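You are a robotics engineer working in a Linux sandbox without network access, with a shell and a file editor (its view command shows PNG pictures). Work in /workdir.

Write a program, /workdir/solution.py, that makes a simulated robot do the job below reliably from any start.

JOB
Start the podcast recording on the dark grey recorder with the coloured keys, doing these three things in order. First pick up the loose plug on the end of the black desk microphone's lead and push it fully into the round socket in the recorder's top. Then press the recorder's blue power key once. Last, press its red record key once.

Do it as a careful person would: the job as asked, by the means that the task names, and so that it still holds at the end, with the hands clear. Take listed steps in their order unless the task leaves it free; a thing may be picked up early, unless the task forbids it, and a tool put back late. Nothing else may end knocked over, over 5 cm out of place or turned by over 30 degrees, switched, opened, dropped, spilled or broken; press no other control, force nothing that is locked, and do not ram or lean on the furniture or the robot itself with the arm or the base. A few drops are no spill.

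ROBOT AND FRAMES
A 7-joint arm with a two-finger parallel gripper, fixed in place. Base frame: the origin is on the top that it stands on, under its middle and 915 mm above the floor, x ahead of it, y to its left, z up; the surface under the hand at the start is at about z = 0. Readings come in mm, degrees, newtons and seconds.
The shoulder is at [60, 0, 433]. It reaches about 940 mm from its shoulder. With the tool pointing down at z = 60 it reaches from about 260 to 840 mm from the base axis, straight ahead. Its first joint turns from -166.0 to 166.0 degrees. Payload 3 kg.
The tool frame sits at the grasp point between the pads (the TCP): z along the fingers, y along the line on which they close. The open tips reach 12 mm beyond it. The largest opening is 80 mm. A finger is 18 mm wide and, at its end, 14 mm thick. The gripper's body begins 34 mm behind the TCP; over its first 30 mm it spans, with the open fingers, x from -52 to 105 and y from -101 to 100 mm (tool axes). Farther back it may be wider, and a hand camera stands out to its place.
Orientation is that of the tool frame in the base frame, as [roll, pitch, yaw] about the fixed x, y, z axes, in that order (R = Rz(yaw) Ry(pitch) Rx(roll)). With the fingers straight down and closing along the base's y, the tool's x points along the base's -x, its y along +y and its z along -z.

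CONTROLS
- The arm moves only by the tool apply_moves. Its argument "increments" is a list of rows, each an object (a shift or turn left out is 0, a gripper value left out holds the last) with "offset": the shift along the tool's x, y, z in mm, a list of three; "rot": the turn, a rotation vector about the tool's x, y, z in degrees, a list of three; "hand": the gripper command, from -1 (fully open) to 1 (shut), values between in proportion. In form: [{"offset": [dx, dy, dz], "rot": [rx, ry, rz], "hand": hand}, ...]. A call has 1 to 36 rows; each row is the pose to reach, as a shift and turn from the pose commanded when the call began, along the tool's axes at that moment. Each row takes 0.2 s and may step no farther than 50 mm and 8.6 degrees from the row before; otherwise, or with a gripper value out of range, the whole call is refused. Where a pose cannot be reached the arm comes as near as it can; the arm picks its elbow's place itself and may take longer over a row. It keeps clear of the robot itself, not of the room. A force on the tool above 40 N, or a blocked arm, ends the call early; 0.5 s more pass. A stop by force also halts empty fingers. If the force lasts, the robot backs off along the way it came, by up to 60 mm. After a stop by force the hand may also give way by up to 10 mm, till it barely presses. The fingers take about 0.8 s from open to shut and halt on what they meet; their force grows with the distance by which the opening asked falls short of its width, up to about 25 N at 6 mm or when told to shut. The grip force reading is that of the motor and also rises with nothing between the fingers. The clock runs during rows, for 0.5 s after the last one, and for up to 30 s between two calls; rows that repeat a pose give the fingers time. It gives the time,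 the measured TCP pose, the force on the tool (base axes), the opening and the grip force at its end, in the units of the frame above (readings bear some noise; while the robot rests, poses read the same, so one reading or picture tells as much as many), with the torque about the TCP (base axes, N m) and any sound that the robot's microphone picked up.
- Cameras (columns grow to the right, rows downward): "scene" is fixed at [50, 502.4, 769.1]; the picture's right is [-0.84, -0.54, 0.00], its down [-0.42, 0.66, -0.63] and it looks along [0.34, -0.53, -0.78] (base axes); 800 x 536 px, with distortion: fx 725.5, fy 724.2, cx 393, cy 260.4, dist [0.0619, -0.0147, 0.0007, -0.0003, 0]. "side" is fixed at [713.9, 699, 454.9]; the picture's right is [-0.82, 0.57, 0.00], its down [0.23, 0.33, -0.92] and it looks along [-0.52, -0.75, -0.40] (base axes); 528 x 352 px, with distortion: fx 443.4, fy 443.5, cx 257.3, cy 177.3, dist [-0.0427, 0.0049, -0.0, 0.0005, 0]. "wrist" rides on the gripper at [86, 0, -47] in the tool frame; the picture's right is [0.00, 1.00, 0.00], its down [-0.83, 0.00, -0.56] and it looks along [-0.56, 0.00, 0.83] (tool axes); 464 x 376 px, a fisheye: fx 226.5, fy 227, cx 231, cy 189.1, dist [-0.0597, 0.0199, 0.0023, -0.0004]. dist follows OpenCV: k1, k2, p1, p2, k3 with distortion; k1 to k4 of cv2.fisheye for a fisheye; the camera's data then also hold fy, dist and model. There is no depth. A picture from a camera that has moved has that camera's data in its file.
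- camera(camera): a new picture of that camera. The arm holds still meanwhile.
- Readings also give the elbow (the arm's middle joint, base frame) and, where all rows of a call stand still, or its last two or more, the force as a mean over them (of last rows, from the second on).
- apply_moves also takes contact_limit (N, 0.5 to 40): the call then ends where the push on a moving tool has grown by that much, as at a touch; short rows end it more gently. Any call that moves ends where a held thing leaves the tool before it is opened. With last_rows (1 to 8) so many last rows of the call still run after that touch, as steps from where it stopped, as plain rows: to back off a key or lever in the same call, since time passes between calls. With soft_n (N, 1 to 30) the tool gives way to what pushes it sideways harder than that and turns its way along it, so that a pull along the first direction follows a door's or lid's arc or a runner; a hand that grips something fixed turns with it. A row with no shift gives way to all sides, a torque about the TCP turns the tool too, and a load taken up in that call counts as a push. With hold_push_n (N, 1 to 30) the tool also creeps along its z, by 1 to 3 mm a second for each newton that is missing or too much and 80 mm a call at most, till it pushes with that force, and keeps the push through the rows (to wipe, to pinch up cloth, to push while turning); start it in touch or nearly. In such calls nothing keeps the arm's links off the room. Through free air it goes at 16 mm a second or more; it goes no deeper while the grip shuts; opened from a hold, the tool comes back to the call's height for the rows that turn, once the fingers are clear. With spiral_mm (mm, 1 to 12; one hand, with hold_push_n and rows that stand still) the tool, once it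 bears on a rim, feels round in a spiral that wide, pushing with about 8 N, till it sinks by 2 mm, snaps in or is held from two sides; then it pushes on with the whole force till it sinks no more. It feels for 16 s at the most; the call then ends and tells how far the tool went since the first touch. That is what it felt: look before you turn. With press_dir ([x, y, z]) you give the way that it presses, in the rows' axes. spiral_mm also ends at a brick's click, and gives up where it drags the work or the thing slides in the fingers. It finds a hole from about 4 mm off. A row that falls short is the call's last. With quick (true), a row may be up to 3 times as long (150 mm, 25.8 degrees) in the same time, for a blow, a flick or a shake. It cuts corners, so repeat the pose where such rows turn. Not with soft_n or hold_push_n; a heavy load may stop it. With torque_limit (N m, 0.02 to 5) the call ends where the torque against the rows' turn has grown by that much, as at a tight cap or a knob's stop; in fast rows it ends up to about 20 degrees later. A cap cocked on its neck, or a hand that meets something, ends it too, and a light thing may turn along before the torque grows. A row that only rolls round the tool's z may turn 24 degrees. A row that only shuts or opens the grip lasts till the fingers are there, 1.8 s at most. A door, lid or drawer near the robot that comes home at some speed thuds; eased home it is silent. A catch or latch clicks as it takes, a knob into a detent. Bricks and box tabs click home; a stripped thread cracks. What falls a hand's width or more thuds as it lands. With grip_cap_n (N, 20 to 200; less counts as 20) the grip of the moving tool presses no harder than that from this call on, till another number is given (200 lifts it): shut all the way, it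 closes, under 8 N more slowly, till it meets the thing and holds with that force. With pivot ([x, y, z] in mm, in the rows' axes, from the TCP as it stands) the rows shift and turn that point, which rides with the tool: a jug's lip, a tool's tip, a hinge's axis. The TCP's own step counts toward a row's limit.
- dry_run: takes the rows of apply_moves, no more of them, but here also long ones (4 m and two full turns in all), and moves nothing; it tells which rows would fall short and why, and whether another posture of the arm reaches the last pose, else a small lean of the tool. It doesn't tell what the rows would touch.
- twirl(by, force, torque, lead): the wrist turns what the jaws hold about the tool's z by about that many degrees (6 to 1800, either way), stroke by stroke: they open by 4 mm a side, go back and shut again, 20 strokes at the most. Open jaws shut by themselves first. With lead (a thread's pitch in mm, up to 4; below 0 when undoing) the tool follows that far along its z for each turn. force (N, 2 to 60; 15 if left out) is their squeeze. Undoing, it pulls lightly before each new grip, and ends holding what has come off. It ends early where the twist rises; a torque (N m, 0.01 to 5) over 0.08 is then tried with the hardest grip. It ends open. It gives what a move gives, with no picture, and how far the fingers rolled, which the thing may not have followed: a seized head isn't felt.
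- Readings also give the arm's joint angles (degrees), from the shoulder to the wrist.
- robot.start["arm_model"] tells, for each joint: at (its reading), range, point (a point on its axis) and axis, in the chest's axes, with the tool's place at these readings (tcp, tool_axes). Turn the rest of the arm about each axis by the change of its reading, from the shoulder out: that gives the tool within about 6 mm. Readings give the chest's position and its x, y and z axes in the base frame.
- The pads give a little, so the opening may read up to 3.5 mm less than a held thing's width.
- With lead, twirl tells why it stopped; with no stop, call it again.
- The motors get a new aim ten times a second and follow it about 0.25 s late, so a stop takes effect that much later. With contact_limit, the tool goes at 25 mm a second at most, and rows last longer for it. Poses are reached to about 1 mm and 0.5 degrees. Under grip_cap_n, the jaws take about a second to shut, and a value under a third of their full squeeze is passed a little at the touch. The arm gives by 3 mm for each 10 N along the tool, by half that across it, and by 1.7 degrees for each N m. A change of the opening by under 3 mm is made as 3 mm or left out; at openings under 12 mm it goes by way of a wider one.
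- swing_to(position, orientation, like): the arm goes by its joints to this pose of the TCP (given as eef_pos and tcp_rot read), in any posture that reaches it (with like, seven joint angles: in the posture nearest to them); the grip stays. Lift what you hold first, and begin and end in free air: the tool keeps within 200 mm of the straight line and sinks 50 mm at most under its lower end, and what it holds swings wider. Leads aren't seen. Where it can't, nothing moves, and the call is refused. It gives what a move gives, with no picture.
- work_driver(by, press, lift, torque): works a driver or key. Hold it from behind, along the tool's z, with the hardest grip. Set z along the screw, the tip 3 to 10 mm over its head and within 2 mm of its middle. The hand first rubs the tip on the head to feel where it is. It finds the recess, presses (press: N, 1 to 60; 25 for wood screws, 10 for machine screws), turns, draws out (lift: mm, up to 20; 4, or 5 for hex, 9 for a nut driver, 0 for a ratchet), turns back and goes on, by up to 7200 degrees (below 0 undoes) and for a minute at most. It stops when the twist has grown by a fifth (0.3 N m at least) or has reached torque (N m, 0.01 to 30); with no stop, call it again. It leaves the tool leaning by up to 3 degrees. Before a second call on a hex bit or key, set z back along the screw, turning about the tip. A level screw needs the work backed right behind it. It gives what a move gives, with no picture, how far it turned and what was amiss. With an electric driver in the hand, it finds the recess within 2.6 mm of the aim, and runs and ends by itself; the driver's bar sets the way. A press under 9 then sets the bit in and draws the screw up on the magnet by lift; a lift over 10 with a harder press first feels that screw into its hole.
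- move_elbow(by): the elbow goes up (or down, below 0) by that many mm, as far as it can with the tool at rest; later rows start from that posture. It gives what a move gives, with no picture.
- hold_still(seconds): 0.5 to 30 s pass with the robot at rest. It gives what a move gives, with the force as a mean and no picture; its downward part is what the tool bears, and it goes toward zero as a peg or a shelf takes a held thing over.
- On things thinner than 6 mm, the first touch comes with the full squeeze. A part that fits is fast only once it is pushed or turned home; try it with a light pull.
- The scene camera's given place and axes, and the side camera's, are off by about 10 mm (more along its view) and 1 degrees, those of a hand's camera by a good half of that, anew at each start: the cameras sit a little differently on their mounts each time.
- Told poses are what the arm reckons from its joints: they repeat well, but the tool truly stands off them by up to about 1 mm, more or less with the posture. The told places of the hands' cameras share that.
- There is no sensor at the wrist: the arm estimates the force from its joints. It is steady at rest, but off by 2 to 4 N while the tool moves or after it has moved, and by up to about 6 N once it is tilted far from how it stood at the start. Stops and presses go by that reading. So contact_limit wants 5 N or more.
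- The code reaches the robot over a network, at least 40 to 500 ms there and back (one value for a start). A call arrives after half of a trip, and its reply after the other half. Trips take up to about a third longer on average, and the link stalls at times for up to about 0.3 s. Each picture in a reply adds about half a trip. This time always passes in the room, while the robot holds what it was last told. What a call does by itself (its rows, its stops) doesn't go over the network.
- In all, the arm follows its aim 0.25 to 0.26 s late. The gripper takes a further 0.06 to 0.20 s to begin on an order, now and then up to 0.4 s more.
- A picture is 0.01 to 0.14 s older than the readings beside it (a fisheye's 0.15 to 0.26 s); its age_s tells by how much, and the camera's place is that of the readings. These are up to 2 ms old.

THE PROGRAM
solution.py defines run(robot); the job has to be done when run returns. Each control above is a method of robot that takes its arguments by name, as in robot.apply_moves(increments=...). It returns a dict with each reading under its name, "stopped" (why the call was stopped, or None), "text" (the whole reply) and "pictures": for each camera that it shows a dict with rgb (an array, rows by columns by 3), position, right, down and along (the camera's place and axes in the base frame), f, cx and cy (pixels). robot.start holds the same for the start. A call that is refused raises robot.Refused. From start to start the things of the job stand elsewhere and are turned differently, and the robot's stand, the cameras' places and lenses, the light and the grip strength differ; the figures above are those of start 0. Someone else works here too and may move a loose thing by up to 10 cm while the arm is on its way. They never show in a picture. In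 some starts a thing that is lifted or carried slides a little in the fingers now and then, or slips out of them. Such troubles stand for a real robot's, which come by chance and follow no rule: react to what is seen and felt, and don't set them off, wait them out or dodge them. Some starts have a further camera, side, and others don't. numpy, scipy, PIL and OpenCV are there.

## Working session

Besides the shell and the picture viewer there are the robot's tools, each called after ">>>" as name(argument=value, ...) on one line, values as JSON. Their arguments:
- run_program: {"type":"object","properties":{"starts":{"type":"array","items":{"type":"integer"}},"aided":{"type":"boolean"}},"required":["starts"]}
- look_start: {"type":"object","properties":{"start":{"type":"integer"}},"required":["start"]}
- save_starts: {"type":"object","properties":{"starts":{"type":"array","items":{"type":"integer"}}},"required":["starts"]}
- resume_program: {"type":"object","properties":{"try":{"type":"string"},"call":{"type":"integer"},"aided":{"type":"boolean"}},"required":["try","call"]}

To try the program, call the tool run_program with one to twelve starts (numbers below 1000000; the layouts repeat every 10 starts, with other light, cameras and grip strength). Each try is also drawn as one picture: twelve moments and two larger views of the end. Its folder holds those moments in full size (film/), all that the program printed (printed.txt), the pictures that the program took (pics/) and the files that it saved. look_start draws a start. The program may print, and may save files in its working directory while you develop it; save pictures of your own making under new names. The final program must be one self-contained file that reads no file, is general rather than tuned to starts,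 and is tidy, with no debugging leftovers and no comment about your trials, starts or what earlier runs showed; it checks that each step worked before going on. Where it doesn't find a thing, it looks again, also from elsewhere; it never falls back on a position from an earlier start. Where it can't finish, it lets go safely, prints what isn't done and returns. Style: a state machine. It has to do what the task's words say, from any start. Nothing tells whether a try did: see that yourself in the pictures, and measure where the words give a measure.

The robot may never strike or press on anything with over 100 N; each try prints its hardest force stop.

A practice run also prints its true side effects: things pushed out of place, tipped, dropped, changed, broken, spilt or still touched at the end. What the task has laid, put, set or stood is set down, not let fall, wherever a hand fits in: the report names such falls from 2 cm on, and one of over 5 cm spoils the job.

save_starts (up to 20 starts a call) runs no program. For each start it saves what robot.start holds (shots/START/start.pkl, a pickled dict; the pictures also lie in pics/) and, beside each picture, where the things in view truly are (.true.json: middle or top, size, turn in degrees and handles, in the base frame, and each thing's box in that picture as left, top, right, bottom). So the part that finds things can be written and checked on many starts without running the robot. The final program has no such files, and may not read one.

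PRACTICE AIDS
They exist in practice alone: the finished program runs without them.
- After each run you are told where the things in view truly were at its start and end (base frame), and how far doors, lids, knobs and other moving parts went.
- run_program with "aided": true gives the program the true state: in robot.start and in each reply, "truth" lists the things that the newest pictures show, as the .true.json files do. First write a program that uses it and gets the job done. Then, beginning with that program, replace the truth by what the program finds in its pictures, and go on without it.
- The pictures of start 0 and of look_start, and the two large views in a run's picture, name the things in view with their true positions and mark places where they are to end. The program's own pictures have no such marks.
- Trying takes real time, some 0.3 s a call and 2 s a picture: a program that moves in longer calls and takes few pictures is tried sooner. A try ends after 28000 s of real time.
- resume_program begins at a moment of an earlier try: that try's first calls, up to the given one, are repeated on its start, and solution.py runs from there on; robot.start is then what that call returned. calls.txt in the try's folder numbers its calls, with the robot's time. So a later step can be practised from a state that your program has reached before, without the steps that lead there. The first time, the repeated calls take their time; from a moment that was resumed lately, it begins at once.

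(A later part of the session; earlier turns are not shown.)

>>> run_program(starts=[180,181,182,183,184,185,186,187,188,189,4172,90517])

```text
start 180: the program ran to its end; ended at 155 s after 80 calls; force stops 0; side effects: none; picture: runs/034_start180/film.png
truly, at the start (base frame, mm): microphone plug middle [283.0, 266.0, 25.0], turned 177.0 degrees; podcast recorder middle [467.0, 142.0, 30.0], turned -135.0 degrees; recorder power key middle [387.0, 87.0, 44.0], slid to -0.0 (shut 0.0, open 2.0); record key middle [414.0, 173.0, 44.0], slid to -0.0 (shut 0.0, open 2.0); foam windscreen middle [279.0, -3.0, 212.0], turned -135.0 degrees; erase key middle [443.0, 144.0, 44.0], slid to -0.0 (shut 0.0, open 2.0); stop key middle [385.0, 145.0, 44.0], slid to -0.0 (shut 0.0, open 2.0); radio fader middle [455.0, 217.0, 51.0], slid to 0.0 (shut 0.0, open 70.0); play key middle [357.0, 117.0, 44.0], slid to -0.0 (shut 0.0, open 2.0); desk fader middle [486.0, 249.0, 51.0], slid to 0.0 (shut 0.0, open 70.0); desk microphone middle [279.0, -3.0, 108.0], turned -135.0 degrees; lid middle [566.0, -170.0, 210.0], turned -135.0 degrees; desk microphone cord middle [313.0, 100.0, 23.0]; podcast recorder cord middle [643.0, -31.0, 20.0]; water bottle middle [566.0, -170.0, 107.0], turned -135.0 degrees; podcast recorder plug middle [734.0, -98.0, 130.0], turned -135.0 degrees
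truly, at the end (base frame, mm): microphone plug middle [570.0, 167.0, 71.0], turned -147.0 degrees; podcast recorder middle [467.0, 142.0, 30.0], turned -135.0 degrees; recorder power key middle [387.0, 87.0, 44.0], slid to -0.0 (shut 0.0, open 2.0); record key middle [414.0, 173.0, 44.0], slid to -0.0 (shut 0.0, open 2.0); radio fader middle [455.0, 217.0, 51.0], slid to 0.0 (shut 0.0, open 70.0); erase key middle [443.0, 144.0, 44.0], slid to -0.0 (shut 0.0, open 2.0); stop key middle [385.0, 145.0, 44.0], slid to -0.0 (shut 0.0, open 2.0); desk microphone cord middle [443.0, 69.0, 58.0]; play key middle [357.0, 117.0, 44.0], slid to -0.0 (shut 0.0, open 2.0); desk fader middle [486.0, 249.0, 51.0], slid to 0.0 (shut 0.0, open 70.0); foam windscreen middle [279.0, -3.0, 212.0], turned -135.0 degrees; desk microphone middle [279.0, -3.0, 108.0], turned -135.0 degrees; lid middle [566.0, -170.0, 210.0], turned -135.0 degrees; podcast recorder cord middle [643.0, -31.0, 20.0]; water bottle middle [566.0, -170.0, 107.0], turned -135.0 degrees; tool cabinet top drawer middle [273.0, 144.0, -150.0], slid to 0.0 (shut 0.0, open 430.0)
truly, parts that move: recorder power key slides from 0 (shut) to 2 (open) mm: -0 at the start, -0 to -0 on the way, -0 at the end; record key slides from 0 (shut) to 2 (open) mm: -0 at the start, -0 to -0 on the way, -0 at the end; erase key slides from 0 (shut) to 2 (open) mm: -0 at the start, -0 to -0 on the way, -0 at the end; stop key slides from 0 (shut) to 2 (open) mm: -0 at the start, -0 to -0 on the way, -0 at the end; radio fader slides from 0 (shut) to 70 (open) mm: 0 at the start, 0 to 0 on the way, 0 at the end; play key slides from 0 (shut) to 2 (open) mm: -0 at the start, -0 to -0 on the way, -0 at the end; desk fader slides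 from 0 (shut) to 70 (open) mm: 0 at the start, 0 to 0 on the way, 0 at the end; tool cabinet top drawer slides from 0 (shut) to 430 (open) mm: 0 at the start, 0 to 0 on the way, 0 at the end
The microphone is plugged in, and the power key and the record key have each been pressed once.

start 181: the program ran to its end; ended at 157 s after 81 calls; force stops 0; side effects: none; picture: runs/034_start181/film.png
truly, at the start (base frame, mm): microphone plug middle [254.0, 250.0, 26.0], turned -165.0 degrees; podcast recorder middle [502.0, 106.0, 30.0], turned -135.0 degrees; recorder power key middle [422.0, 52.0, 44.0], slid to -0.0 (shut 0.0, open 2.0); record key middle [449.0, 138.0, 44.0], slid to -0.0 (shut 0.0, open 2.0); foam windscreen middle [315.0, -39.0, 212.0], turned -135.0 degrees; erase key middle [479.0, 108.0, 44.0], slid to -0.0 (shut 0.0, open 2.0); stop key middle [421.0, 110.0, 44.0], slid to -0.0 (shut 0.0, open 2.0); play key middle [392.0, 81.0, 44.0], slid to -0.0 (shut 0.0, open 2.0); desk microphone middle [315.0, -39.0, 108.0], turned -135.0 degrees; lid middle [601.0, -205.0, 210.0], turned -135.0 degrees; radio fader middle [490.0, 182.0, 51.0], slid to 0.0 (shut 0.0, open 70.0); desk fader middle [522.0, 214.0, 51.0], slid to 0.0 (shut 0.0, open 70.0); bench disinfectant jar lid middle [502.0, -290.0, 256.0], turned -135.0 degrees; desk microphone cord middle [315.0, 75.0, 23.0]; disinfectant refill bottle middle [636.0, -141.0, 576.0], turned -135.0 degrees; water bottle middle [601.0, -205.0, 107.0], turned -135.0 degrees
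truly, at the end (base frame, mm): microphone plug middle [604.0, 131.0, 70.0], turned -154.0 degrees; podcast recorder middle [502.0, 106.0, 30.0], turned -135.0 degrees; recorder power key middle [422.0, 52.0, 44.0], slid to -0.0 (shut 0.0, open 2.0); record key middle [449.0, 138.0, 44.0], slid to -0.0 (shut 0.0, open 2.0); radio fader middle [490.0, 182.0, 51.0], slid to 0.0 (shut 0.0, open 70.0); erase key middle [479.0, 108.0, 44.0], slid to -0.0 (shut 0.0, open 2.0); stop key middle [421.0, 110.0, 44.0], slid to -0.0 (shut 0.0, open 2.0); play key middle [392.0, 81.0, 44.0], slid to -0.0 (shut 0.0, open 2.0); desk fader middle [522.0, 214.0, 51.0], slid to 0.0 (shut 0.0, open 70.0); desk microphone cord middle [485.0, 17.0, 63.0]; foam windscreen middle [315.0, -39.0, 212.0], turned -135.0 degrees; desk microphone middle [315.0, -39.0, 108.0], turned -135.0 degrees; lid middle [601.0, -205.0, 210.0], turned -135.0 degrees; podcast recorder cord middle [679.0, -66.0, 20.0]; water bottle middle [601.0, -205.0, 107.0], turned -135.0 degrees; tool cabinet top drawer middle [308.0, 109.0, -150.0], slid to 0.0 (shut 0.0, open 430.0)
truly, parts that move: recorder power key slides from 0 (shut) to 2 (open) mm: -0 at the start, -0 to -0 on the way, -0 at the end; record key slides from 0 (shut) to 2 (open) mm: -0 at the start, -0 to -0 on the way, -0 at the end; erase key slides from 0 (shut) to 2 (open) mm: -0 at the start, -0 to -0 on the way, -0 at the end; stop key slides from 0 (shut) to 2 (open) mm: -0 at the start, -0 to -0 on the way, -0 at the end; play key slides from 0 (shut) to 2 (open) mm: -0 at the start, -0 to -0 on the way, -0 at the end; radio fader slides from 0 (shut) to 70 (open) mm: 0 at the start, 0 to 0 on the way, 0 at the end; desk fader slides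 from 0 (shut) to 70 (open) mm: 0 at the start, 0 to 0 on the way, 0 at the end; tool cabinet top drawer slides from 0 (shut) to 430 (open) mm: 0 at the start, 0 to 0 on the way, 0 at the end
The microphone is plugged in, and the power key and the record key have each been pressed once.

start 182: the program ran to its end; ended at 165 s after 90 calls; force stops 0; side effects: none; picture: runs/034_start182/film.png
truly, at the start (base frame, mm): microphone plug middle [252.0, 213.0, 25.0], turned 45.0 degrees; podcast recorder middle [467.0, 141.0, 30.0], turned -135.0 degrees; recorder power key middle [387.0, 87.0, 44.0], slid to -0.0 (shut 0.0, open 2.0); record key middle [414.0, 173.0, 44.0], slid to -0.0 (shut 0.0, open 2.0); radio fader middle [455.0, 217.0, 51.0], slid to 0.0 (shut 0.0, open 70.0); desk fader middle [486.0, 249.0, 51.0], slid to 0.0 (shut 0.0, open 70.0); stop key middle [385.0, 145.0, 44.0], slid to -0.0 (shut 0.0, open 2.0); erase key middle [443.0, 144.0, 44.0], slid to -0.0 (shut 0.0, open 2.0); play key middle [357.0, 117.0, 44.0], slid to -0.0 (shut 0.0, open 2.0); desk microphone cord middle [350.0, 87.0, 45.0]; foam windscreen middle [279.0, -4.0, 212.0], turned -135.0 degrees; desk microphone middle [279.0, -4.0, 108.0], turned -135.0 degrees
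truly, at the end (base frame, mm): microphone plug middle [568.0, 167.0, 70.0], turned -75.0 degrees; podcast recorder middle [467.0, 141.0, 30.0], turned -135.0 degrees; recorder power key middle [387.0, 87.0, 44.0], slid to -0.0 (shut 0.0, open 2.0); record key middle [414.0, 173.0, 44.0], slid to -0.0 (shut 0.0, open 2.0); radio fader middle [455.0, 217.0, 51.0], slid to 0.0 (shut 0.0, open 70.0); erase key middle [443.0, 144.0, 44.0], slid to -0.0 (shut 0.0, open 2.0); stop key middle [385.0, 145.0, 44.0], slid to -0.0 (shut 0.0, open 2.0); play key middle [357.0, 117.0, 44.0], slid to -0.0 (shut 0.0, open 2.0); desk fader middle [486.0, 249.0, 51.0], slid to 0.0 (shut 0.0, open 70.0); foam windscreen middle [279.0, -4.0, 212.0], turned -135.0 degrees; desk microphone cord middle [484.0, 24.0, 39.0]; desk microphone middle [279.0, -4.0, 108.0], turned -135.0 degrees; lid middle [566.0, -170.0, 210.0], turned -135.0 degrees; podcast recorder cord middle [643.0, -31.0, 20.0]; water bottle middle [566.0, -170.0, 107.0], turned -135.0 degrees; podcast recorder plug middle [734.0, -98.0, 130.0], turned -135.0 degrees
truly, parts that move: recorder power key slides from 0 (shut) to 2 (open) mm: -0 at the start, -0 to -0 on the way, -0 at the end; record key slides from 0 (shut) to 2 (open) mm: -0 at the start, -0 to -0 on the way, -0 at the end; radio fader slides from 0 (shut) to 70 (open) mm: 0 at the start, 0 to 0 on the way, 0 at the end; desk fader slides from 0 (shut) to 70 (open) mm: 0 at the start, 0 to 0 on the way, 0 at the end; stop key slides from 0 (shut) to 2 (open) mm: -0 at the start, -0 to -0 on the way, -0 at the end; erase key slides from 0 (shut) to 2 (open) mm: -0 at the start, -0 to -0 on the way, -0 at the end; play key slides from 0 (shut) to 2 (open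) mm: -0 at the start, -0 to -0 on the way, -0 at the end; green spray bottle trigger turns from 0 (shut) to 20 (open) degrees: -0 at the start, -0 to -0 on the way, -0 at the end
The microphone is plugged in, and the power key and the record key have each been pressed once.

start 183: the program ran to its end; ended at 151 s after 79 calls; force stops 0; side effects: none; picture: runs/034_start183/film.png
truly, at the start (base frame, mm): microphone plug middle [56.0, 642.0, 27.0], turned 174.0 degrees; podcast recorder middle [280.0, 530.0, 30.0], turned -90.0 degrees; recorder power key middle [262.0, 435.0, 44.0], slid to -0.0 (shut 0.0, open 2.0); record key middle [220.0, 515.0, 44.0], slid to -0.0 (shut 0.0, open 2.0); bench disinfectant jar lid middle [560.0, 250.0, 256.0], turned -90.0 degrees; foam windscreen middle [250.0, 295.0, 212.0], turned -90.0 degrees; shop pomade tin middle [540.0, 290.0, 491.0], turned -90.0 degrees; shop pomade tin lid middle [540.0, 290.0, 500.0], turned -90.0 degrees; styling gel jar pump middle [559.0, 105.0, 162.0], slid to -0.0 (shut 0.0, open 14.0); green spray bottle trigger middle [278.0, 24.0, 190.0], turned to -0.0 degrees (shut 0.0, open 20.0); lid middle [570.0, 380.0, 210.0], turned -90.0 degrees; firm hold hairspray middle [550.0, 150.0, 574.0], turned -90.0 degrees; bench disinfectant jar middle [560.0, 250.0, 118.0], turned -90.0 degrees; neck brush middle [350.0, 75.0, 65.0], turned -90.0 degrees; glass middle [425.0, 190.0, 46.0], turned -90.0 degrees; desk microphone middle [250.0, 295.0, 108.0], turned -90.0 degrees
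truly, at the end (base frame, mm): microphone plug middle [335.0, 620.0, 70.0], turned 165.0 degrees; podcast recorder middle [280.0, 530.0, 30.0], turned -90.0 degrees; recorder power key middle [262.0, 435.0, 44.0], slid to -0.0 (shut 0.0, open 2.0); record key middle [220.0, 515.0, 44.0], slid to -0.0 (shut 0.0, open 2.0); radio fader middle [218.0, 575.0, 51.0], slid to 0.0 (shut 0.0, open 70.0); erase key middle [262.0, 515.0, 44.0], slid to -0.0 (shut 0.0, open 2.0); stop key middle [220.0, 475.0, 44.0], slid to -0.0 (shut 0.0, open 2.0); play key middle [220.0, 435.0, 44.0], slid to -0.0 (shut 0.0, open 2.0); desk fader middle [218.0, 620.0, 51.0], slid to 0.0 (shut 0.0, open 70.0); foam windscreen middle [250.0, 295.0, 212.0], turned -90.0 degrees; desk microphone cord middle [385.0, 458.0, 76.0]; desk microphone middle [250.0, 295.0, 108.0], turned -90.0 degrees; lid middle [570.0, 380.0, 210.0], turned -90.0 degrees; podcast recorder cord middle [527.0, 533.0, 20.0]; water bottle middle [570.0, 380.0, 107.0], turned -90.0 degrees; tool cabinet top drawer middle [141.0, 395.0, -150.0], slid to 0.0 (shut 0.0, open 430.0)
truly, parts that move: recorder power key slides from 0 (shut) to 2 (open) mm: -0 at the start, -0 to -0 on the way, -0 at the end; record key slides from 0 (shut) to 2 (open) mm: -0 at the start, -0 to -0 on the way, -0 at the end; styling gel jar pump slides from 0 (shut) to 14 (open) mm: -0 at the start, -0 to -0 on the way, -0 at the end; green spray bottle trigger turns from 0 (shut) to 20 (open) degrees: -0 at the start, -0 to -0 on the way, -0 at the end; radio fader slides from 0 (shut) to 70 (open) mm: 0 at the start, 0 to 0 on the way, 0 at the end; stop key slides from 0 (shut) to 2 (open) mm: -0 at the start, -0 to -0 on the way, -0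 at the end; play key slides from 0 (shut) to 2 (open) mm: -0 at the start, -0 to -0 on the way, -0 at the end; erase key slides from 0 (shut) to 2 (open) mm: -0 at the start, -0 to -0 on the way, -0 at the end
The microphone is plugged in, and the power key and the record key have each been pressed once.

start 184: the program ran to its end; ended at 154 s after 84 calls; force stops 0; side effects: none; picture: runs/034_start184/film.png
truly, at the start (base frame, mm): microphone plug middle [288.0, 227.0, 25.0], turned 51.0 degrees; podcast recorder middle [502.0, 106.0, 30.0], turned -135.0 degrees; recorder power key middle [422.0, 52.0, 44.0], slid to -0.0 (shut 0.0, open 2.0); record key middle [449.0, 138.0, 44.0], slid to -0.0 (shut 0.0, open 2.0); foam windscreen middle [315.0, -39.0, 212.0], turned -135.0 degrees; lid middle [601.0, -205.0, 210.0], turned -135.0 degrees; desk microphone middle [315.0, -39.0, 108.0], turned -135.0 degrees; erase key middle [479.0, 108.0, 44.0], slid to -0.0 (shut 0.0, open 2.0); play key middle [392.0, 81.0, 44.0], slid to -0.0 (shut 0.0, open 2.0); stop key middle [421.0, 110.0, 44.0], slid to -0.0 (shut 0.0, open 2.0); desk microphone cord middle [371.0, 76.0, 44.0]; bench disinfectant jar lid middle [502.0, -290.0, 256.0], turned -135.0 degrees; radio fader middle [490.0, 182.0, 51.0], slid to 0.0 (shut 0.0, open 70.0); water bottle middle [601.0, -205.0, 107.0], turned -135.0 degrees; desk fader middle [522.0, 214.0, 51.0], slid to 0.0 (shut 0.0, open 70.0); disinfectant refill bottle middle [636.0, -141.0, 576.0], turned -135.0 degrees
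truly, at the end (base frame, mm): microphone plug middle [604.0, 131.0, 70.0], turned -62.0 degrees; podcast recorder middle [502.0, 106.0, 30.0], turned -135.0 degrees; recorder power key middle [422.0, 52.0, 44.0], slid to -0.0 (shut 0.0, open 2.0); record key middle [449.0, 138.0, 44.0], slid to -0.0 (shut 0.0, open 2.0); radio fader middle [490.0, 182.0, 51.0], slid to 0.0 (shut 0.0, open 70.0); erase key middle [479.0, 108.0, 44.0], slid to -0.0 (shut 0.0, open 2.0); stop key middle [421.0, 110.0, 44.0], slid to -0.0 (shut 0.0, open 2.0); play key middle [392.0, 81.0, 44.0], slid to -0.0 (shut 0.0, open 2.0); desk microphone cord middle [479.0, 31.0, 56.0]; desk fader middle [522.0, 214.0, 51.0], slid to 0.0 (shut 0.0, open 70.0); foam windscreen middle [315.0, -39.0, 212.0], turned -135.0 degrees; desk microphone middle [315.0, -39.0, 108.0], turned -135.0 degrees; lid middle [601.0, -205.0, 210.0], turned -135.0 degrees; podcast recorder cord middle [679.0, -66.0, 20.0]; water bottle middle [601.0, -205.0, 107.0], turned -135.0 degrees; tool cabinet top drawer middle [308.0, 109.0, -150.0], slid to 0.0 (shut 0.0, open 430.0)
truly, parts that move: recorder power key slides from 0 (shut) to 2 (open) mm: -0 at the start, -0 to -0 on the way, -0 at the end; record key slides from 0 (shut) to 2 (open) mm: -0 at the start, -0 to -0 on the way, -0 at the end; erase key slides from 0 (shut) to 2 (open) mm: -0 at the start, -0 to -0 on the way, -0 at the end; play key slides from 0 (shut) to 2 (open) mm: -0 at the start, -0 to -0 on the way, -0 at the end; stop key slides from 0 (shut) to 2 (open) mm: -0 at the start, -0 to -0 on the way, -0 at the end; radio fader slides from 0 (shut) to 70 (open) mm: 0 at the start, 0 to 0 on the way, 0 at the end; desk fader slides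 from 0 (shut) to 70 (open) mm: 0 at the start, 0 to 0 on the way, 0 at the end; tool cabinet top drawer slides from 0 (shut) to 430 (open) mm: 0 at the start, 0 to 0 on the way, 0 at the end
The microphone is plugged in, and the power key and the record key have each been pressed once.

start 185: the program ran to its end; ended at 150 s after 82 calls; force stops 0; side effects: none; picture: runs/034_start185/film.png
truly, at the start (base frame, mm): microphone plug middle [297.0, 409.0, 25.0], turned 39.0 degrees; podcast recorder middle [643.0, 247.0, 30.0], turned -135.0 degrees; recorder power key middle [564.0, 193.0, 44.0], slid to -0.0 (shut 0.0, open 2.0); record key middle [590.0, 279.0, 44.0], slid to -0.0 (shut 0.0, open 2.0); foam windscreen middle [456.0, 103.0, 212.0], turned -135.0 degrees; desk microphone middle [456.0, 103.0, 108.0], turned -135.0 degrees; play key middle [534.0, 223.0, 44.0], slid to -0.0 (shut 0.0, open 2.0); stop key middle [562.0, 251.0, 44.0], slid to -0.0 (shut 0.0, open 2.0); erase key middle [620.0, 250.0, 44.0], slid to -0.0 (shut 0.0, open 2.0); desk microphone cord middle [418.0, 234.0, 34.0]; radio fader middle [631.0, 323.0, 51.0], slid to 0.0 (shut 0.0, open 70.0); desk fader middle [663.0, 355.0, 51.0], slid to 0.0 (shut 0.0, open 70.0); lid middle [742.0, -64.0, 210.0], turned -135.0 degrees; bench disinfectant jar lid middle [643.0, -148.0, 256.0], turned -135.0 degrees; green spray bottle trigger middle [284.0, -109.0, 190.0], turned to -0.0 degrees (shut 0.0, open 20.0)
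truly, at the end (base frame, mm): microphone plug middle [746.0, 272.0, 70.0], turned -21.0 degrees; podcast recorder middle [643.0, 248.0, 30.0], turned -135.0 degrees; recorder power key middle [564.0, 193.0, 44.0], slid to -0.0 (shut 0.0, open 2.0); record key middle [590.0, 279.0, 44.0], slid to -0.0 (shut 0.0, open 2.0); radio fader middle [631.0, 323.0, 51.0], slid to 0.0 (shut 0.0, open 70.0); erase key middle [620.0, 250.0, 44.0], slid to -0.0 (shut 0.0, open 2.0); stop key middle [562.0, 251.0, 44.0], slid to -0.0 (shut 0.0, open 2.0); desk microphone cord middle [591.0, 186.0, 60.0]; play key middle [534.0, 223.0, 44.0], slid to -0.0 (shut 0.0, open 2.0); desk fader middle [663.0, 355.0, 51.0], slid to 0.0 (shut 0.0, open 70.0); foam windscreen middle [456.0, 103.0, 212.0], turned -135.0 degrees; desk microphone middle [456.0, 103.0, 108.0], turned -135.0 degrees; lid middle [742.0, -64.0, 210.0], turned -135.0 degrees; podcast recorder cord middle [820.0, 75.0, 20.0]; water bottle middle [742.0, -64.0, 107.0], turned -135.0 degrees; tool cabinet top drawer middle [450.0, 250.0, -150.0], slid to 0.0 (shut 0.0, open 430.0)
truly, parts that move: recorder power key slides from 0 (shut) to 2 (open) mm: -0 at the start, -0 to -0 on the way, -0 at the end; record key slides from 0 (shut) to 2 (open) mm: -0 at the start, -0 to -0 on the way, -0 at the end; play key slides from 0 (shut) to 2 (open) mm: -0 at the start, -0 to -0 on the way, -0 at the end; stop key slides from 0 (shut) to 2 (open) mm: -0 at the start, -0 to -0 on the way, -0 at the end; erase key slides from 0 (shut) to 2 (open) mm: -0 at the start, -0 to -0 on the way, -0 at the end; radio fader slides from 0 (shut) to 70 (open) mm: 0 at the start, 0 to 0 on the way, 0 at the end; desk fader slides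 from 0 (shut) to 70 (open) mm: 0 at the start, 0 to 0 on the way, 0 at the end; green spray bottle trigger turns from 0 (shut) to 20 (open) degrees: -0 at the start, -0 to -0 on the way, -0 at the end
The microphone is plugged in, and the power key and the record key have each been pressed once.

start 186: the program ran to its end; ended at 152 s after 82 calls; force stops 0; side effects: none; picture: runs/034_start186/film.png
truly, at the start (base frame, mm): microphone plug middle [336.0, 211.0, 25.0], turned 69.0 degrees; podcast recorder middle [431.0, 35.0, 30.0], turned -135.0 degrees; recorder power key middle [351.0, -19.0, 44.0], slid to -0.0 (shut 0.0, open 2.0); record key middle [378.0, 67.0, 44.0], slid to -0.0 (shut 0.0, open 2.0); desk fader middle [451.0, 143.0, 51.0], slid to 0.0 (shut 0.0, open 70.0); radio fader middle [419.0, 111.0, 51.0], slid to 0.0 (shut 0.0, open 70.0); stop key middle [350.0, 39.0, 44.0], slid to -0.0 (shut 0.0, open 2.0); erase key middle [408.0, 38.0, 44.0], slid to -0.0 (shut 0.0, open 2.0); desk microphone cord middle [341.0, 17.0, 52.0]; play key middle [322.0, 11.0, 44.0], slid to -0.0 (shut 0.0, open 2.0)
truly, at the end (base frame, mm): microphone plug middle [534.0, 61.0, 70.0], turned 15.0 degrees; podcast recorder middle [431.0, 35.0, 30.0], turned -135.0 degrees; recorder power key middle [351.0, -19.0, 44.0], slid to -0.0 (shut 0.0, open 2.0); record key middle [378.0, 67.0, 44.0], slid to -0.0 (shut 0.0, open 2.0); radio fader middle [419.0, 111.0, 51.0], slid to 0.0 (shut 0.0, open 70.0); erase key middle [408.0, 38.0, 44.0], slid to -0.0 (shut 0.0, open 2.0); stop key middle [350.0, 39.0, 44.0], slid to -0.0 (shut 0.0, open 2.0); desk microphone cord middle [397.0, -35.0, 62.0]; play key middle [322.0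, 11.0, 44.0], slid to -0.0 (shut 0.0, open 2.0); desk fader middle [451.0, 143.0, 51.0], slid to 0.0 (shut 0.0, open 70.0); foam windscreen middle [244.0, -110.0, 212.0], turned -135.0 degrees; desk microphone middle [244.0, -110.0, 108.0], turned -135.0 degrees; lid middle [530.0, -276.0, 210.0], turned -135.0 degrees; podcast recorder cord middle [608.0, -137.0, 20.0]; water bottle middle [530.0, -276.0, 107.0], turned -135.0 degrees; podcast recorder plug middle [699.0, -204.0, 130.0], turned -135.0 degrees
truly, parts that move: recorder power key slides from 0 (shut) to 2 (open) mm: -0 at the start, -0 to -0 on the way, -0 at the end; record key slides from 0 (shut) to 2 (open) mm: -0 at the start, -0 to -0 on the way, -0 at the end; desk fader slides from 0 (shut) to 70 (open) mm: 0 at the start, 0 to 0 on the way, 0 at the end; radio fader slides from 0 (shut) to 70 (open) mm: 0 at the start, 0 to 0 on the way, 0 at the end; stop key slides from 0 (shut) to 2 (open) mm: -0 at the start, -0 to -0 on the way, -0 at the end; erase key slides from 0 (shut) to 2 (open) mm: -0 at the start, -0 to -0 on the way, -0 at the end; play key slides from 0 (shut) to 2 (open) mm: -0 at the start, -0 to -0 on the way, -0 at the end
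The microphone is plugged in, and the power key and the record key have each been pressed once.

start 187: the program ran to its end; ended at 569 s after 172 calls; force stops 0; side effects: none; picture: runs/034_start187/film.png
truly, at the start (base frame, mm): microphone plug middle [240.0, 165.0, 25.0], turned -167.0 degrees; podcast recorder middle [431.0, 35.0, 30.0], turned -135.0 degrees; recorder power key middle [351.0, -19.0, 44.0], slid to -0.0 (shut 0.0, open 2.0); record key middle [378.0, 67.0, 44.0], slid to -0.0 (shut 0.0, open 2.0); desk fader middle [451.0, 143.0, 51.0], slid to 0.0 (shut 0.0, open 70.0); radio fader middle [419.0, 111.0, 51.0], slid to 0.0 (shut 0.0, open 70.0); erase key middle [408.0, 37.0, 44.0], slid to -0.0 (shut 0.0, open 2.0); stop key middle [350.0, 39.0, 44.0], slid to -0.0 (shut 0.0, open 2.0)
truly, at the end (base frame, mm): microphone plug middle [533.0, 59.0, 70.0], turned -112.0 degrees; podcast recorder middle [430.0, 36.0, 30.0], turned -136.0 degrees; recorder power key middle [350.0, -18.0, 44.0], slid to -0.0 (shut 0.0, open 2.0); record key middle [378.0, 68.0, 44.0], slid to -0.0 (shut 0.0, open 2.0); radio fader middle [419.0, 112.0, 51.0], slid to 0.2 (shut 0.0, open 70.0); erase key middle [407.0, 38.0, 44.0], slid to -0.0 (shut 0.0, open 2.0); stop key middle [349.0, 40.0, 44.0], slid to -0.0 (shut 0.0, open 2.0); desk microphone cord middle [406.0, -38.0, 61.0]; play key middle [320.0, 13.0, 44.0], slid to -0.0 (shut 0.0, open 2.0); desk fader middle [452.0, 143.0, 51.0], slid to 0.2 (shut 0.0, open 70.0); foam windscreen middle [244.0, -109.0, 212.0], turned -135.0 degrees; desk microphone middle [244.0, -109.0, 108.0], turned -135.0 degrees; podcast recorder cord middle [606.0, -138.0, 20.0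]; lid middle [530.0, -276.0, 210.0], turned -135.0 degrees; water bottle middle [530.0, -276.0, 107.0], turned -135.0 degrees; tool cabinet top drawer middle [237.0, 38.0, -150.0], slid to 0.0 (shut 0.0, open 430.0)
truly, parts that move: recorder power key slides from 0 (shut) to 2 (open) mm: -0 at the start, -0 to -0 on the way, -0 at the end; record key slides from 0 (shut) to 2 (open) mm: -0 at the start, -0 to -0 on the way, -0 at the end; desk fader slides from 0 (shut) to 70 (open) mm: 0 at the start, 0 to 0.2 on the way, 0.2 at the end; radio fader slides from 0 (shut) to 70 (open) mm: 0 at the start, 0 to 0.2 on the way, 0.2 at the end; erase key slides from 0 (shut) to 2 (open) mm: -0 at the start, -0 to -0 on the way, -0 at the end; stop key slides from 0 (shut) to 2 (open) mm: -0 at the start, -0 to -0 on the way, -0 at the end; play key slides from 0 (shut) to 2 (open) mm: -0 at the start, -0 to -0 on the way, -0 at the end; tool cabinet top drawer slides from 0 (shut) to 430 (open) mm: 0 at the start, 0 to 0 on the way, 0 at the end
The microphone is plugged in, and the power key and the record key have each been pressed once.

start 188: the program ran to its end; ended at 214 s after 107 calls; force stops 0; side effects: none; picture: runs/034_start188/film.png
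truly, at the start (base frame, mm): microphone plug middle [64.0, 460.0, 25.0], turned -1.0 degrees; podcast recorder middle [230.0, 330.0, 30.0], turned -90.0 degrees; recorder power key middle [212.0, 235.0, 44.0], slid to -0.0 (shut 0.0, open 2.0); record key middle [170.0, 315.0, 44.0], slid to -0.0 (shut 0.0, open 2.0); foam windscreen middle [200.0, 95.0, 212.0], turned -90.0 degrees; shop pomade tin middle [490.0, 90.0, 491.0], turned -90.0 degrees; shop pomade tin lid middle [490.0, 90.0, 500.0], turned -90.0 degrees; bench disinfectant jar lid middle [510.0, 50.0, 256.0], turned -90.0 degrees; lid middle [520.0, 180.0, 210.0], turned -90.0 degrees; disinfectant refill bottle middle [500.0, 250.0, 576.0], turned -90.0 degrees; desk microphone middle [200.0, 95.0, 108.0], turned -90.0 degrees; firm hold hairspray middle [500.0, -50.0, 574.0], turned -90.0 degrees; bench disinfectant jar middle [510.0, 50.0, 118.0], turned -90.0 degrees; water bottle middle [520.0, 180.0, 107.0], turned -90.0 degrees; green spray bottle trigger middle [228.0, -176.0, 190.0], turned to -0.0 degrees (shut 0.0, open 20.0); styling gel jar pump middle [509.0, -95.0, 162.0], slid to -0.0 (shut 0.0, open 14.0)
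truly, at the end (base frame, mm): microphone plug middle [285.0, 420.0, 70.0], turned -10.0 degrees; podcast recorder middle [230.0, 330.0, 30.0], turned -90.0 degrees; recorder power key middle [212.0, 235.0, 44.0], slid to -0.0 (shut 0.0, open 2.0); record key middle [170.0, 315.0, 44.0], slid to -0.0 (shut 0.0, open 2.0); radio fader middle [168.0, 375.0, 51.0], slid to 0.0 (shut 0.0, open 70.0); erase key middle [212.0, 315.0, 44.0], slid to -0.0 (shut 0.0, open 2.0); stop key middle [170.0, 275.0, 44.0], slid to -0.0 (shut 0.0, open 2.0); desk microphone cord middle [256.0, 271.0, 56.0]; play key middle [170.0, 235.0, 44.0], slid to -0.0 (shut 0.0, open 2.0); desk fader middle [168.0, 420.0, 51.0], slid to 0.0 (shut 0.0, open 70.0); foam windscreen middle [200.0, 95.0, 212.0], turned -90.0 degrees; desk microphone middle [200.0, 95.0, 108.0], turned -90.0 degrees; lid middle [520.0, 180.0, 210.0], turned -90.0 degrees; podcast recorder cord middle [477.0, 333.0, 20.0]; water bottle middle [520.0, 180.0, 107.0], turned -90.0 degrees; tool cabinet top drawer middle [91.0, 195.0, -150.0], slid to 0.0 (shut 0.0, open 430.0)
truly, parts that move: recorder power key slides from 0 (shut) to 2 (open) mm: -0 at the start, -0 to -0 on the way, -0 at the end; record key slides from 0 (shut) to 2 (open) mm: -0 at the start, -0 to -0 on the way, -0 at the end; green spray bottle trigger turns from 0 (shut) to 20 (open) degrees: -0 at the start, -0 to -0 on the way, -0 at the end; styling gel jar pump slides from 0 (shut) to 14 (open) mm: -0 at the start, -0 to -0 on the way, -0 at the end; radio fader slides from 0 (shut) to 70 (open) mm: 0 at the start, 0 to 0 on the way, 0 at the end; desk fader slides from 0 (shut) to 70 (open) mm: 0 at the start, 0 to 0 on the way, 0 at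 the end; erase key slides from 0 (shut) to 2 (open) mm: -0 at the start, -0 to -0 on the way, -0 at the end; stop key slides from 0 (shut) to 2 (open) mm: -0 at the start, -0 to -0 on the way, -0 at the end
The microphone is plugged in, and the power key and the record key have each been pressed once.

start 189: the program ran to its end; ended at 206 s after 109 calls; force stops 0; side effects: none; picture: runs/034_start189/film.png
truly, at the start (base frame, mm): microphone plug middle [476.0, 99.0, 68.0], turned -166.0 degrees; podcast recorder middle [431.0, 35.0, 30.0], turned -135.0 degrees; recorder power key middle [351.0, -19.0, 44.0], slid to -0.0 (shut 0.0, open 2.0); record key middle [378.0, 67.0, 44.0], slid to -0.0 (shut 0.0, open 2.0); foam windscreen middle [244.0, -110.0, 212.0], turned -135.0 degrees; desk microphone cord middle [406.0, -64.0, 55.0]; erase key middle [408.0, 38.0, 44.0], slid to -0.0 (shut 0.0, open 2.0); lid middle [530.0, -276.0, 210.0], turned -135.0 degrees; radio fader middle [419.0, 111.0, 51.0], slid to 0.0 (shut 0.0, open 70.0); stop key middle [350.0, 39.0, 44.0], slid to -0.0 (shut 0.0, open 2.0); desk fader middle [451.0, 143.0, 51.0], slid to 0.0 (shut 0.0, open 70.0); play key middle [322.0, 11.0, 44.0], slid to -0.0 (shut 0.0, open 2.0); desk microphone middle [244.0, -110.0, 108.0], turned -135.0 degrees; mirror light switch middle [789.0, -110.0, 285.0], turned to 8.0 degrees (shut -8.0, open 8.0); podcast recorder plug middle [699.0, -204.0, 130.0], turned -135.0 degrees; podcast recorder cord middle [608.0, -137.0, 20.0]
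truly, at the end (base frame, mm): microphone plug middle [534.0, 60.0, 70.0], turned -130.0 degrees; podcast recorder middle [431.0, 35.0, 30.0], turned -135.0 degrees; recorder power key middle [351.0, -19.0, 44.0], slid to -0.0 (shut 0.0, open 2.0); record key middle [378.0, 67.0, 44.0], slid to -0.0 (shut 0.0, open 2.0); radio fader middle [419.0, 111.0, 51.0], slid to 0.0 (shut 0.0, open 70.0); erase key middle [408.0, 38.0, 44.0], slid to -0.0 (shut 0.0, open 2.0); stop key middle [350.0, 39.0, 44.0], slid to -0.0 (shut 0.0, open 2.0); play key middle [322.0, 11.0, 44.0], slid to -0.0 (shut 0.0, open 2.0); desk fader middle [451.0, 143.0, 51.0], slid to 0.0 (shut 0.0, open 70.0); foam windscreen middle [244.0, -110.0, 212.0], turned -135.0 degrees; desk microphone cord middle [439.0, -91.0, 44.0]; desk microphone middle [244.0, -110.0, 108.0], turned -135.0 degrees; lid middle [530.0, -276.0, 210.0], turned -135.0 degrees; podcast recorder cord middle [608.0, -137.0, 20.0]; water bottle middle [530.0, -276.0, 107.0], turned -135.0 degrees; podcast recorder plug middle [699.0, -204.0, 130.0], turned -135.0 degrees
truly, parts that move: recorder power key slides from 0 (shut) to 2 (open) mm: -0 at the start, -0 to -0 on the way, -0 at the end; record key slides from 0 (shut) to 2 (open) mm: -0 at the start, -0 to -0 on the way, -0 at the end; erase key slides from 0 (shut) to 2 (open) mm: -0 at the start, -0 to -0 on the way, -0 at the end; radio fader slides from 0 (shut) to 70 (open) mm: 0 at the start, 0 to 0 on the way, 0 at the end; stop key slides from 0 (shut) to 2 (open) mm: -0 at the start, -0 to -0 on the way, -0 at the end; desk fader slides from 0 (shut) to 70 (open) mm: 0 at the start, 0 to 0 on the way, 0 at the end; play key slides from 0 (shut) to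 2 (open) mm: -0 at the start, -0 to -0 on the way, -0 at the end; mirror light switch turns from -8 (shut) to 8 (open) degrees: 8 at the start, 8 to 8 on the way, 8 at the end
The microphone is plugged in, and the power key and the record key have each been pressed once.

start 4172: the program ran to its end; ended at 177 s after 81 calls; force stops 0; side effects: none; picture: runs/034_start4172/film.png
truly, at the start (base frame, mm): microphone plug middle [252.0, 213.0, 25.0], turned 45.0 degrees; podcast recorder middle [467.0, 142.0, 30.0], turned -135.0 degrees; recorder power key middle [387.0, 87.0, 44.0], slid to -0.0 (shut 0.0, open 2.0); record key middle [414.0, 173.0, 44.0], slid to -0.0 (shut 0.0, open 2.0); desk fader middle [486.0, 249.0, 51.0], slid to 0.0 (shut 0.0, open 70.0); radio fader middle [455.0, 217.0, 51.0], slid to 0.0 (shut 0.0, open 70.0); erase key middle [443.0, 144.0, 44.0], slid to -0.0 (shut 0.0, open 2.0); stop key middle [385.0, 145.0, 44.0], slid to -0.0 (shut 0.0, open 2.0); play key middle [357.0, 117.0, 44.0], slid to -0.0 (shut 0.0, open 2.0); foam windscreen middle [279.0, -3.0, 212.0], turned -135.0 degrees; desk microphone cord middle [350.0, 87.0, 45.0]; desk microphone middle [279.0, -3.0, 108.0], turned -135.0 degrees; lid middle [566.0, -170.0, 210.0], turned -135.0 degrees; podcast recorder cord middle [643.0, -31.0, 20.0]; podcast recorder plug middle [734.0, -98.0, 130.0], turned -135.0 degrees
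truly, at the end (base frame, mm): microphone plug middle [568.0, 167.0, 70.0], turned -65.0 degrees; podcast recorder middle [467.0, 142.0, 30.0], turned -135.0 degrees; recorder power key middle [387.0, 87.0, 44.0], slid to -0.0 (shut 0.0, open 2.0); record key middle [414.0, 173.0, 44.0], slid to -0.0 (shut 0.0, open 2.0); radio fader middle [455.0, 217.0, 51.0], slid to 0.0 (shut 0.0, open 70.0); erase key middle [443.0, 144.0, 44.0], slid to -0.0 (shut 0.0, open 2.0); stop key middle [385.0, 145.0, 44.0], slid to -0.0 (shut 0.0, open 2.0); play key middle [357.0, 117.0, 44.0], slid to -0.0 (shut 0.0, open 2.0); desk fader middle [486.0, 249.0, 51.0], slid to 0.0 (shut 0.0, open 70.0); foam windscreen middle [279.0, -3.0, 212.0], turned -135.0 degrees; desk microphone cord middle [486.0, 29.0, 40.0]; desk microphone middle [279.0, -3.0, 108.0], turned -135.0 degrees; lid middle [566.0, -170.0, 210.0], turned -135.0 degrees; podcast recorder cord middle [643.0, -31.0, 20.0]; water bottle middle [566.0, -170.0, 107.0], turned -135.0 degrees; tool cabinet top drawer middle [273.0, 144.0, -150.0], slid to 0.0 (shut 0.0, open 430.0)
truly, parts that move: recorder power key slides from 0 (shut) to 2 (open) mm: -0 at the start, -0 to -0 on the way, -0 at the end; record key slides from 0 (shut) to 2 (open) mm: -0 at the start, -0 to -0 on the way, -0 at the end; desk fader slides from 0 (shut) to 70 (open) mm: 0 at the start, 0 to 0 on the way, 0 at the end; radio fader slides from 0 (shut) to 70 (open) mm: 0 at the start, 0 to 0 on the way, 0 at the end; erase key slides from 0 (shut) to 2 (open) mm: -0 at the start, -0 to -0 on the way, -0 at the end; stop key slides from 0 (shut) to 2 (open) mm: -0 at the start, -0 to -0 on the way, -0 at the end; play key slides from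 0 (shut) to 2 (open) mm: -0 at the start, -0 to -0 on the way, -0 at the end; tool cabinet top drawer slides from 0 (shut) to 430 (open) mm: 0 at the start, 0 to 0 on the way, 0 at the end
The microphone is plugged in, and the power key and the record key have each been pressed once.

start 90517: the program ran to its end; ended at 183 s after 86 calls; force stops 0; side effects: none; picture: runs/034_start90517/film.png
truly, at the start (base frame, mm): microphone plug middle [240.0, 165.0, 25.0], turned -167.0 degrees; podcast recorder middle [431.0, 35.0, 30.0], turned -135.0 degrees; recorder power key middle [351.0, -19.0, 44.0], slid to -0.0 (shut 0.0, open 2.0); record key middle [378.0, 67.0, 44.0], slid to -0.0 (shut 0.0, open 2.0); desk fader middle [451.0, 143.0, 51.0], slid to 0.0 (shut 0.0, open 70.0); radio fader middle [419.0, 111.0, 51.0], slid to 0.0 (shut 0.0, open 70.0); erase key middle [408.0, 38.0, 44.0], slid to -0.0 (shut 0.0, open 2.0); stop key middle [350.0, 39.0, 44.0], slid to -0.0 (shut 0.0, open 2.0); play key middle [322.0, 11.0, 44.0], slid to -0.0 (shut 0.0, open 2.0); desk microphone cord middle [277.0, -6.0, 23.0]
truly, at the end (base frame, mm): microphone plug middle [534.0, 60.0, 70.0], turned -136.0 degrees; podcast recorder middle [431.0, 35.0, 30.0], turned -135.0 degrees; recorder power key middle [351.0, -19.0, 44.0], slid to -0.0 (shut 0.0, open 2.0); record key middle [378.0, 67.0, 44.0], slid to -0.0 (shut 0.0, open 2.0); radio fader middle [419.0, 111.0, 51.0], slid to 0.0 (shut 0.0, open 70.0); erase key middle [408.0, 38.0, 44.0], slid to -0.0 (shut 0.0, open 2.0); stop key middle [350.0, 39.0, 44.0], slid to -0.0 (shut 0.0, open 2.0); desk microphone cord middle [404.0, -38.0, 59.0]; play key middle [322.0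, 11.0, 44.0], slid to -0.0 (shut 0.0, open 2.0); desk fader middle [451.0, 143.0, 51.0], slid to 0.0 (shut 0.0, open 70.0); foam windscreen middle [244.0, -110.0, 212.0], turned -135.0 degrees; desk microphone middle [244.0, -110.0, 108.0], turned -135.0 degrees; lid middle [530.0, -276.0, 210.0], turned -135.0 degrees; podcast recorder cord middle [608.0, -137.0, 20.0]; water bottle middle [530.0, -276.0, 107.0], turned -135.0 degrees; podcast recorder plug middle [699.0, -204.0, 130.0], turned -135.0 degrees
truly, parts that move: recorder power key slides from 0 (shut) to 2 (open) mm: -0 at the start, -0 to 0.1 on the way, -0 at the end; record key slides from 0 (shut) to 2 (open) mm: -0 at the start, -0 to -0 on the way, -0 at the end; desk fader slides from 0 (shut) to 70 (open) mm: 0 at the start, 0 to 0 on the way, 0 at the end; radio fader slides from 0 (shut) to 70 (open) mm: 0 at the start, 0 to 0 on the way, 0 at the end; erase key slides from 0 (shut) to 2 (open) mm: -0 at the start, -0 to -0 on the way, -0 at the end; stop key slides from 0 (shut) to 2 (open) mm: -0 at the start, -0 to -0 on the way, -0 at the end; play key slides from 0 (shut) to 2 (open) mm: -0 at the start, -0 to -0 on the way, -0 at the end; mirror light switch turns from -8 (shut) to 8 (open) degrees: 8 at the start, 8 to 8 on the way, 8 at the end
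The microphone is plugged in, and the power key and the record key have each been pressed once.
```

View /workdir/runs/034_start187/film.png

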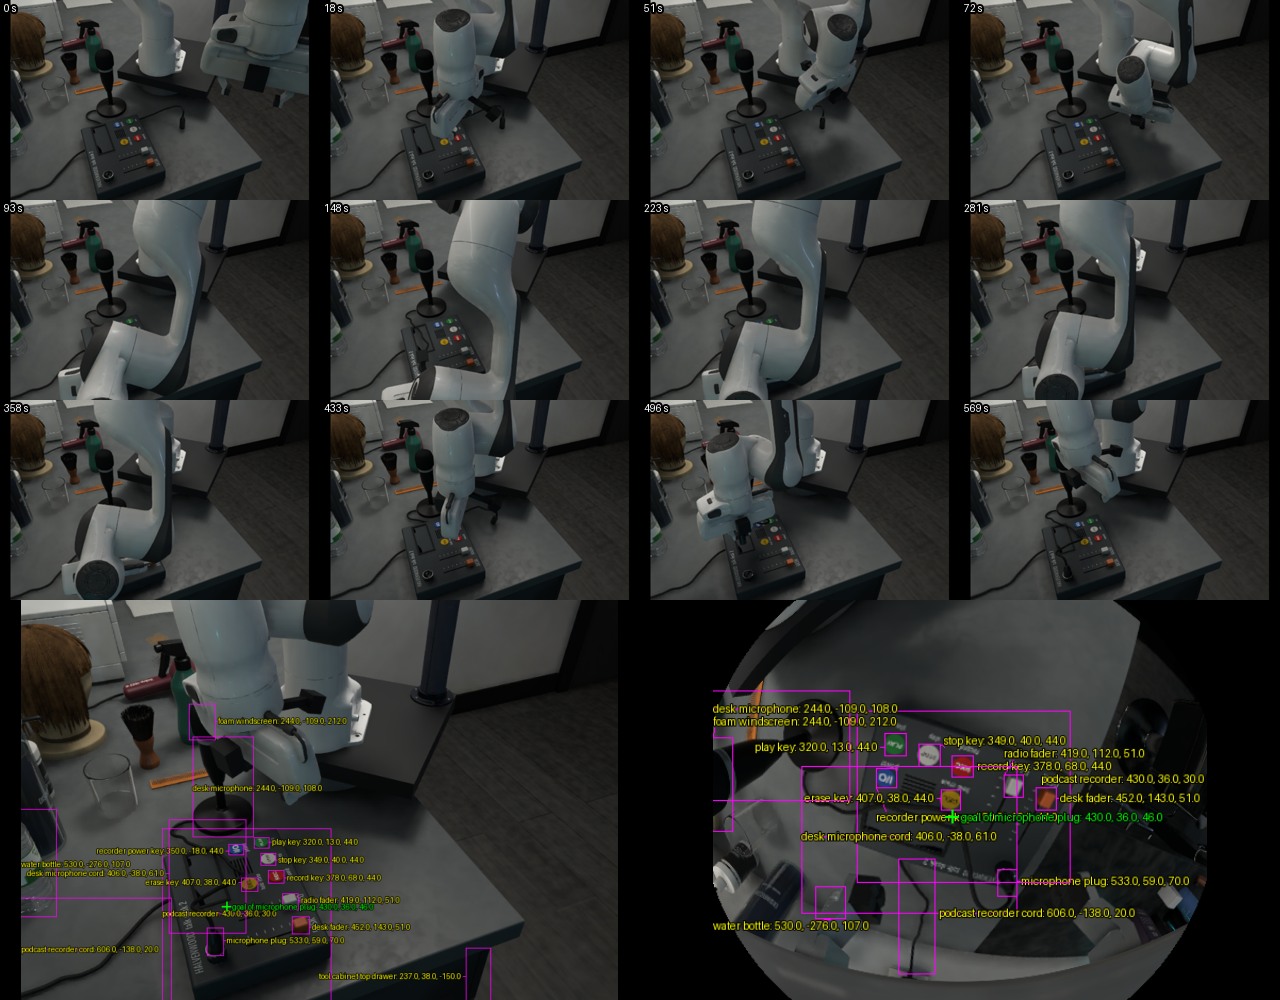

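```bash
cd /workdir; for s in 187 188 189 182; do echo "== $s"; awk 'NR>=28{d=$2-p; printf "%s:%s%.0f ", $1, substr($4,1,1), d} {p=$2}' runs/034_start$s/calls.txt; echo; done; ls runs/034_start187/pics | grep png | tr '\n' ' '
```

```text
== 187
28:c0 29:a2 30:s3 31:a2 32:c0 33:a2 34:a2 35:a2 36:a2 37:a2 38:a2 39:c0 40:a3 41:a5 42:a1 43:c0 44:a3 45:a2 46:a18 47:a1 48:a17 49:a2 50:a17 51:a1 52:a17 53:a3 54:a17 55:a2 56:a3 57:c0 58:a3 59:a2 60:a8 61:a1 62:a17 63:a2 64:a18 65:a1 66:a17 67:a3 68:a17 69:a1 70:a17 71:a2 72:a2 73:c0 74:a3 75:a2 76:a13 77:a1 78:a17 79:a1 80:a17 81:a2 82:a11 83:a1 84:a17 85:a3 86:a2 87:a3 88:a5 89:a2 90:a5 91:a2 92:a4 93:a2 94:s2 95:c0 96:s2 97:c0 98:c0 99:c0 100:s3 101:c0 102:s2 103:c0 104:s4 105:c0 106:c0 107:c0 108:s19 109:a1 110:c0 111:a2 112:s1 113:a2 114:c0 115:a2 116:s3 117:a2 118:c0 119:c4 120:c0 121:a2 122:s3 123:a2 124:c0 125:a2 126:a2 127:a2 128:a2 129:a2 130:a2 131:c0 132:a3 133:a5 134:a1 135:c0 136:a2 137:a2 138:a5 139:a4 140:a3 141:a4 142:a1 143:s3 144:c0 145:c0 146:c0 147:a2 148:s2 149:c0 150:a2 151:a8 152:a1 153:a2 154:s2 155:a2 156:c0 157:c0 158:c0 159:a2 160:s1 161:c0 162:a2 163:a7 164:a1 165:a2 166:s2 167:a2 168:c0 169:c0 170:c0 171:s2 172:c0 
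== 188
28:c0 29:a2 30:s2 31:a1 32:c0 33:a2 34:a2 35:a2 36:a2 37:a1 38:a2 39:c0 40:a4 41:a4 42:a1 43:c0 44:a2 45:a2 46:c0 47:a2 48:a2 49:a1 50:a17 51:a2 52:a2 53:c0 54:a2 55:a2 56:a17 57:a2 58:a2 59:c0 60:a3 61:c0 62:a1 63:a3 64:c0 65:a2 66:a2 67:c0 68:a2 69:a2 70:c0 71:a2 72:a1 73:a4 74:a4 75:a2 76:a4 77:a1 78:s4 79:c0 80:c0 81:c0 82:a2 83:s2 84:c0 85:a2 86:a7 87:a1 88:a2 89:s1 90:a2 91:c0 92:c0 93:c0 94:a2 95:s1 96:c0 97:a2 98:a7 99:a1 100:a2 101:s2 102:a2 103:c0 104:c0 105:c0 106:s2 107:c0 
== 189
28:a2 29:a2 30:a2 31:a2 32:c0 33:a2 34:a5 35:a2 36:a3 37:s2 38:c0 39:s2 40:c0 41:c0 42:c0 43:s2 44:c0 45:s2 46:c0 47:s4 48:c0 49:c0 50:c0 51:s17 52:c0 53:s2 54:c0 55:s3 56:c0 57:c4 58:c0 59:s3 60:c0 61:a2 62:a2 63:a2 64:a2 65:a2 66:a2 67:c0 68:a3 69:a3 70:a1 71:c0 72:a2 73:a1 74:a1 75:a4 76:a4 77:a3 78:a3 79:a1 80:s2 81:c0 82:c0 83:c0 84:a2 85:s2 86:c0 87:a2 88:a7 89:a1 90:a2 91:s1 92:a2 93:c0 94:c0 95:c0 96:a2 97:s1 98:c0 99:a2 100:a8 101:a1 102:a2 103:s2 104:a2 105:c0 106:c0 107:c0 108:s2 109:c0 
== 182
28:c0 29:a2 30:s3 31:a2 32:c0 33:a2 34:a2 35:a2 36:a2 37:a2 38:a2 39:c0 40:a3 41:a3 42:a3 43:a1 44:c0 45:a2 46:a2 47:c0 48:a2 49:a2 50:c0 51:a3 52:c0 53:a3 54:a2 55:a4 56:a4 57:a2 58:a4 59:a1 60:s4 61:c0 62:c0 63:c0 64:a2 65:s2 66:c0 67:a2 68:a1 69:a7 70:a1 71:a2 72:s1 73:a2 74:c0 75:c0 76:c0 77:a2 78:s1 79:c0 80:a2 81:a8 82:a1 83:a2 84:s2 85:a2 86:c0 87:c0 88:c0 89:s2 90:c0 
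000_scene.png 000_side.png 000_wrist.png 003_wrist.png 006_wrist.png 007_scene.png 008_side.png 010_wrist.png 013_wrist.png 015_wrist.png 017_scene.png 018_side.png 022_wrist.png 027_wrist.png 032_wrist.png 033_scene.png 034_side.png 039_wrist.png 048_wrist.png 054_wrist.png 074_wrist.png 096_wrist.png 123_wrist.png 125_wrist.png 126_scene.png 127_side.png 129_wrist.png 131_wrist.png 133_wrist.png 134_scene.png 135_side.png 138_wrist.png 143_wrist.png 147_wrist.png 148_scene.png 149_side.png 153_wrist.png 160_wrist.png 165_wrist.png 174_wrist.png 175_scene.png 176_side.png 179_wrist.png 186_wrist.png 187_scene.png 188_side.png 191_wrist.png 198_wrist.png 199_scene.png 200_side.png 202_wrist.png 
```

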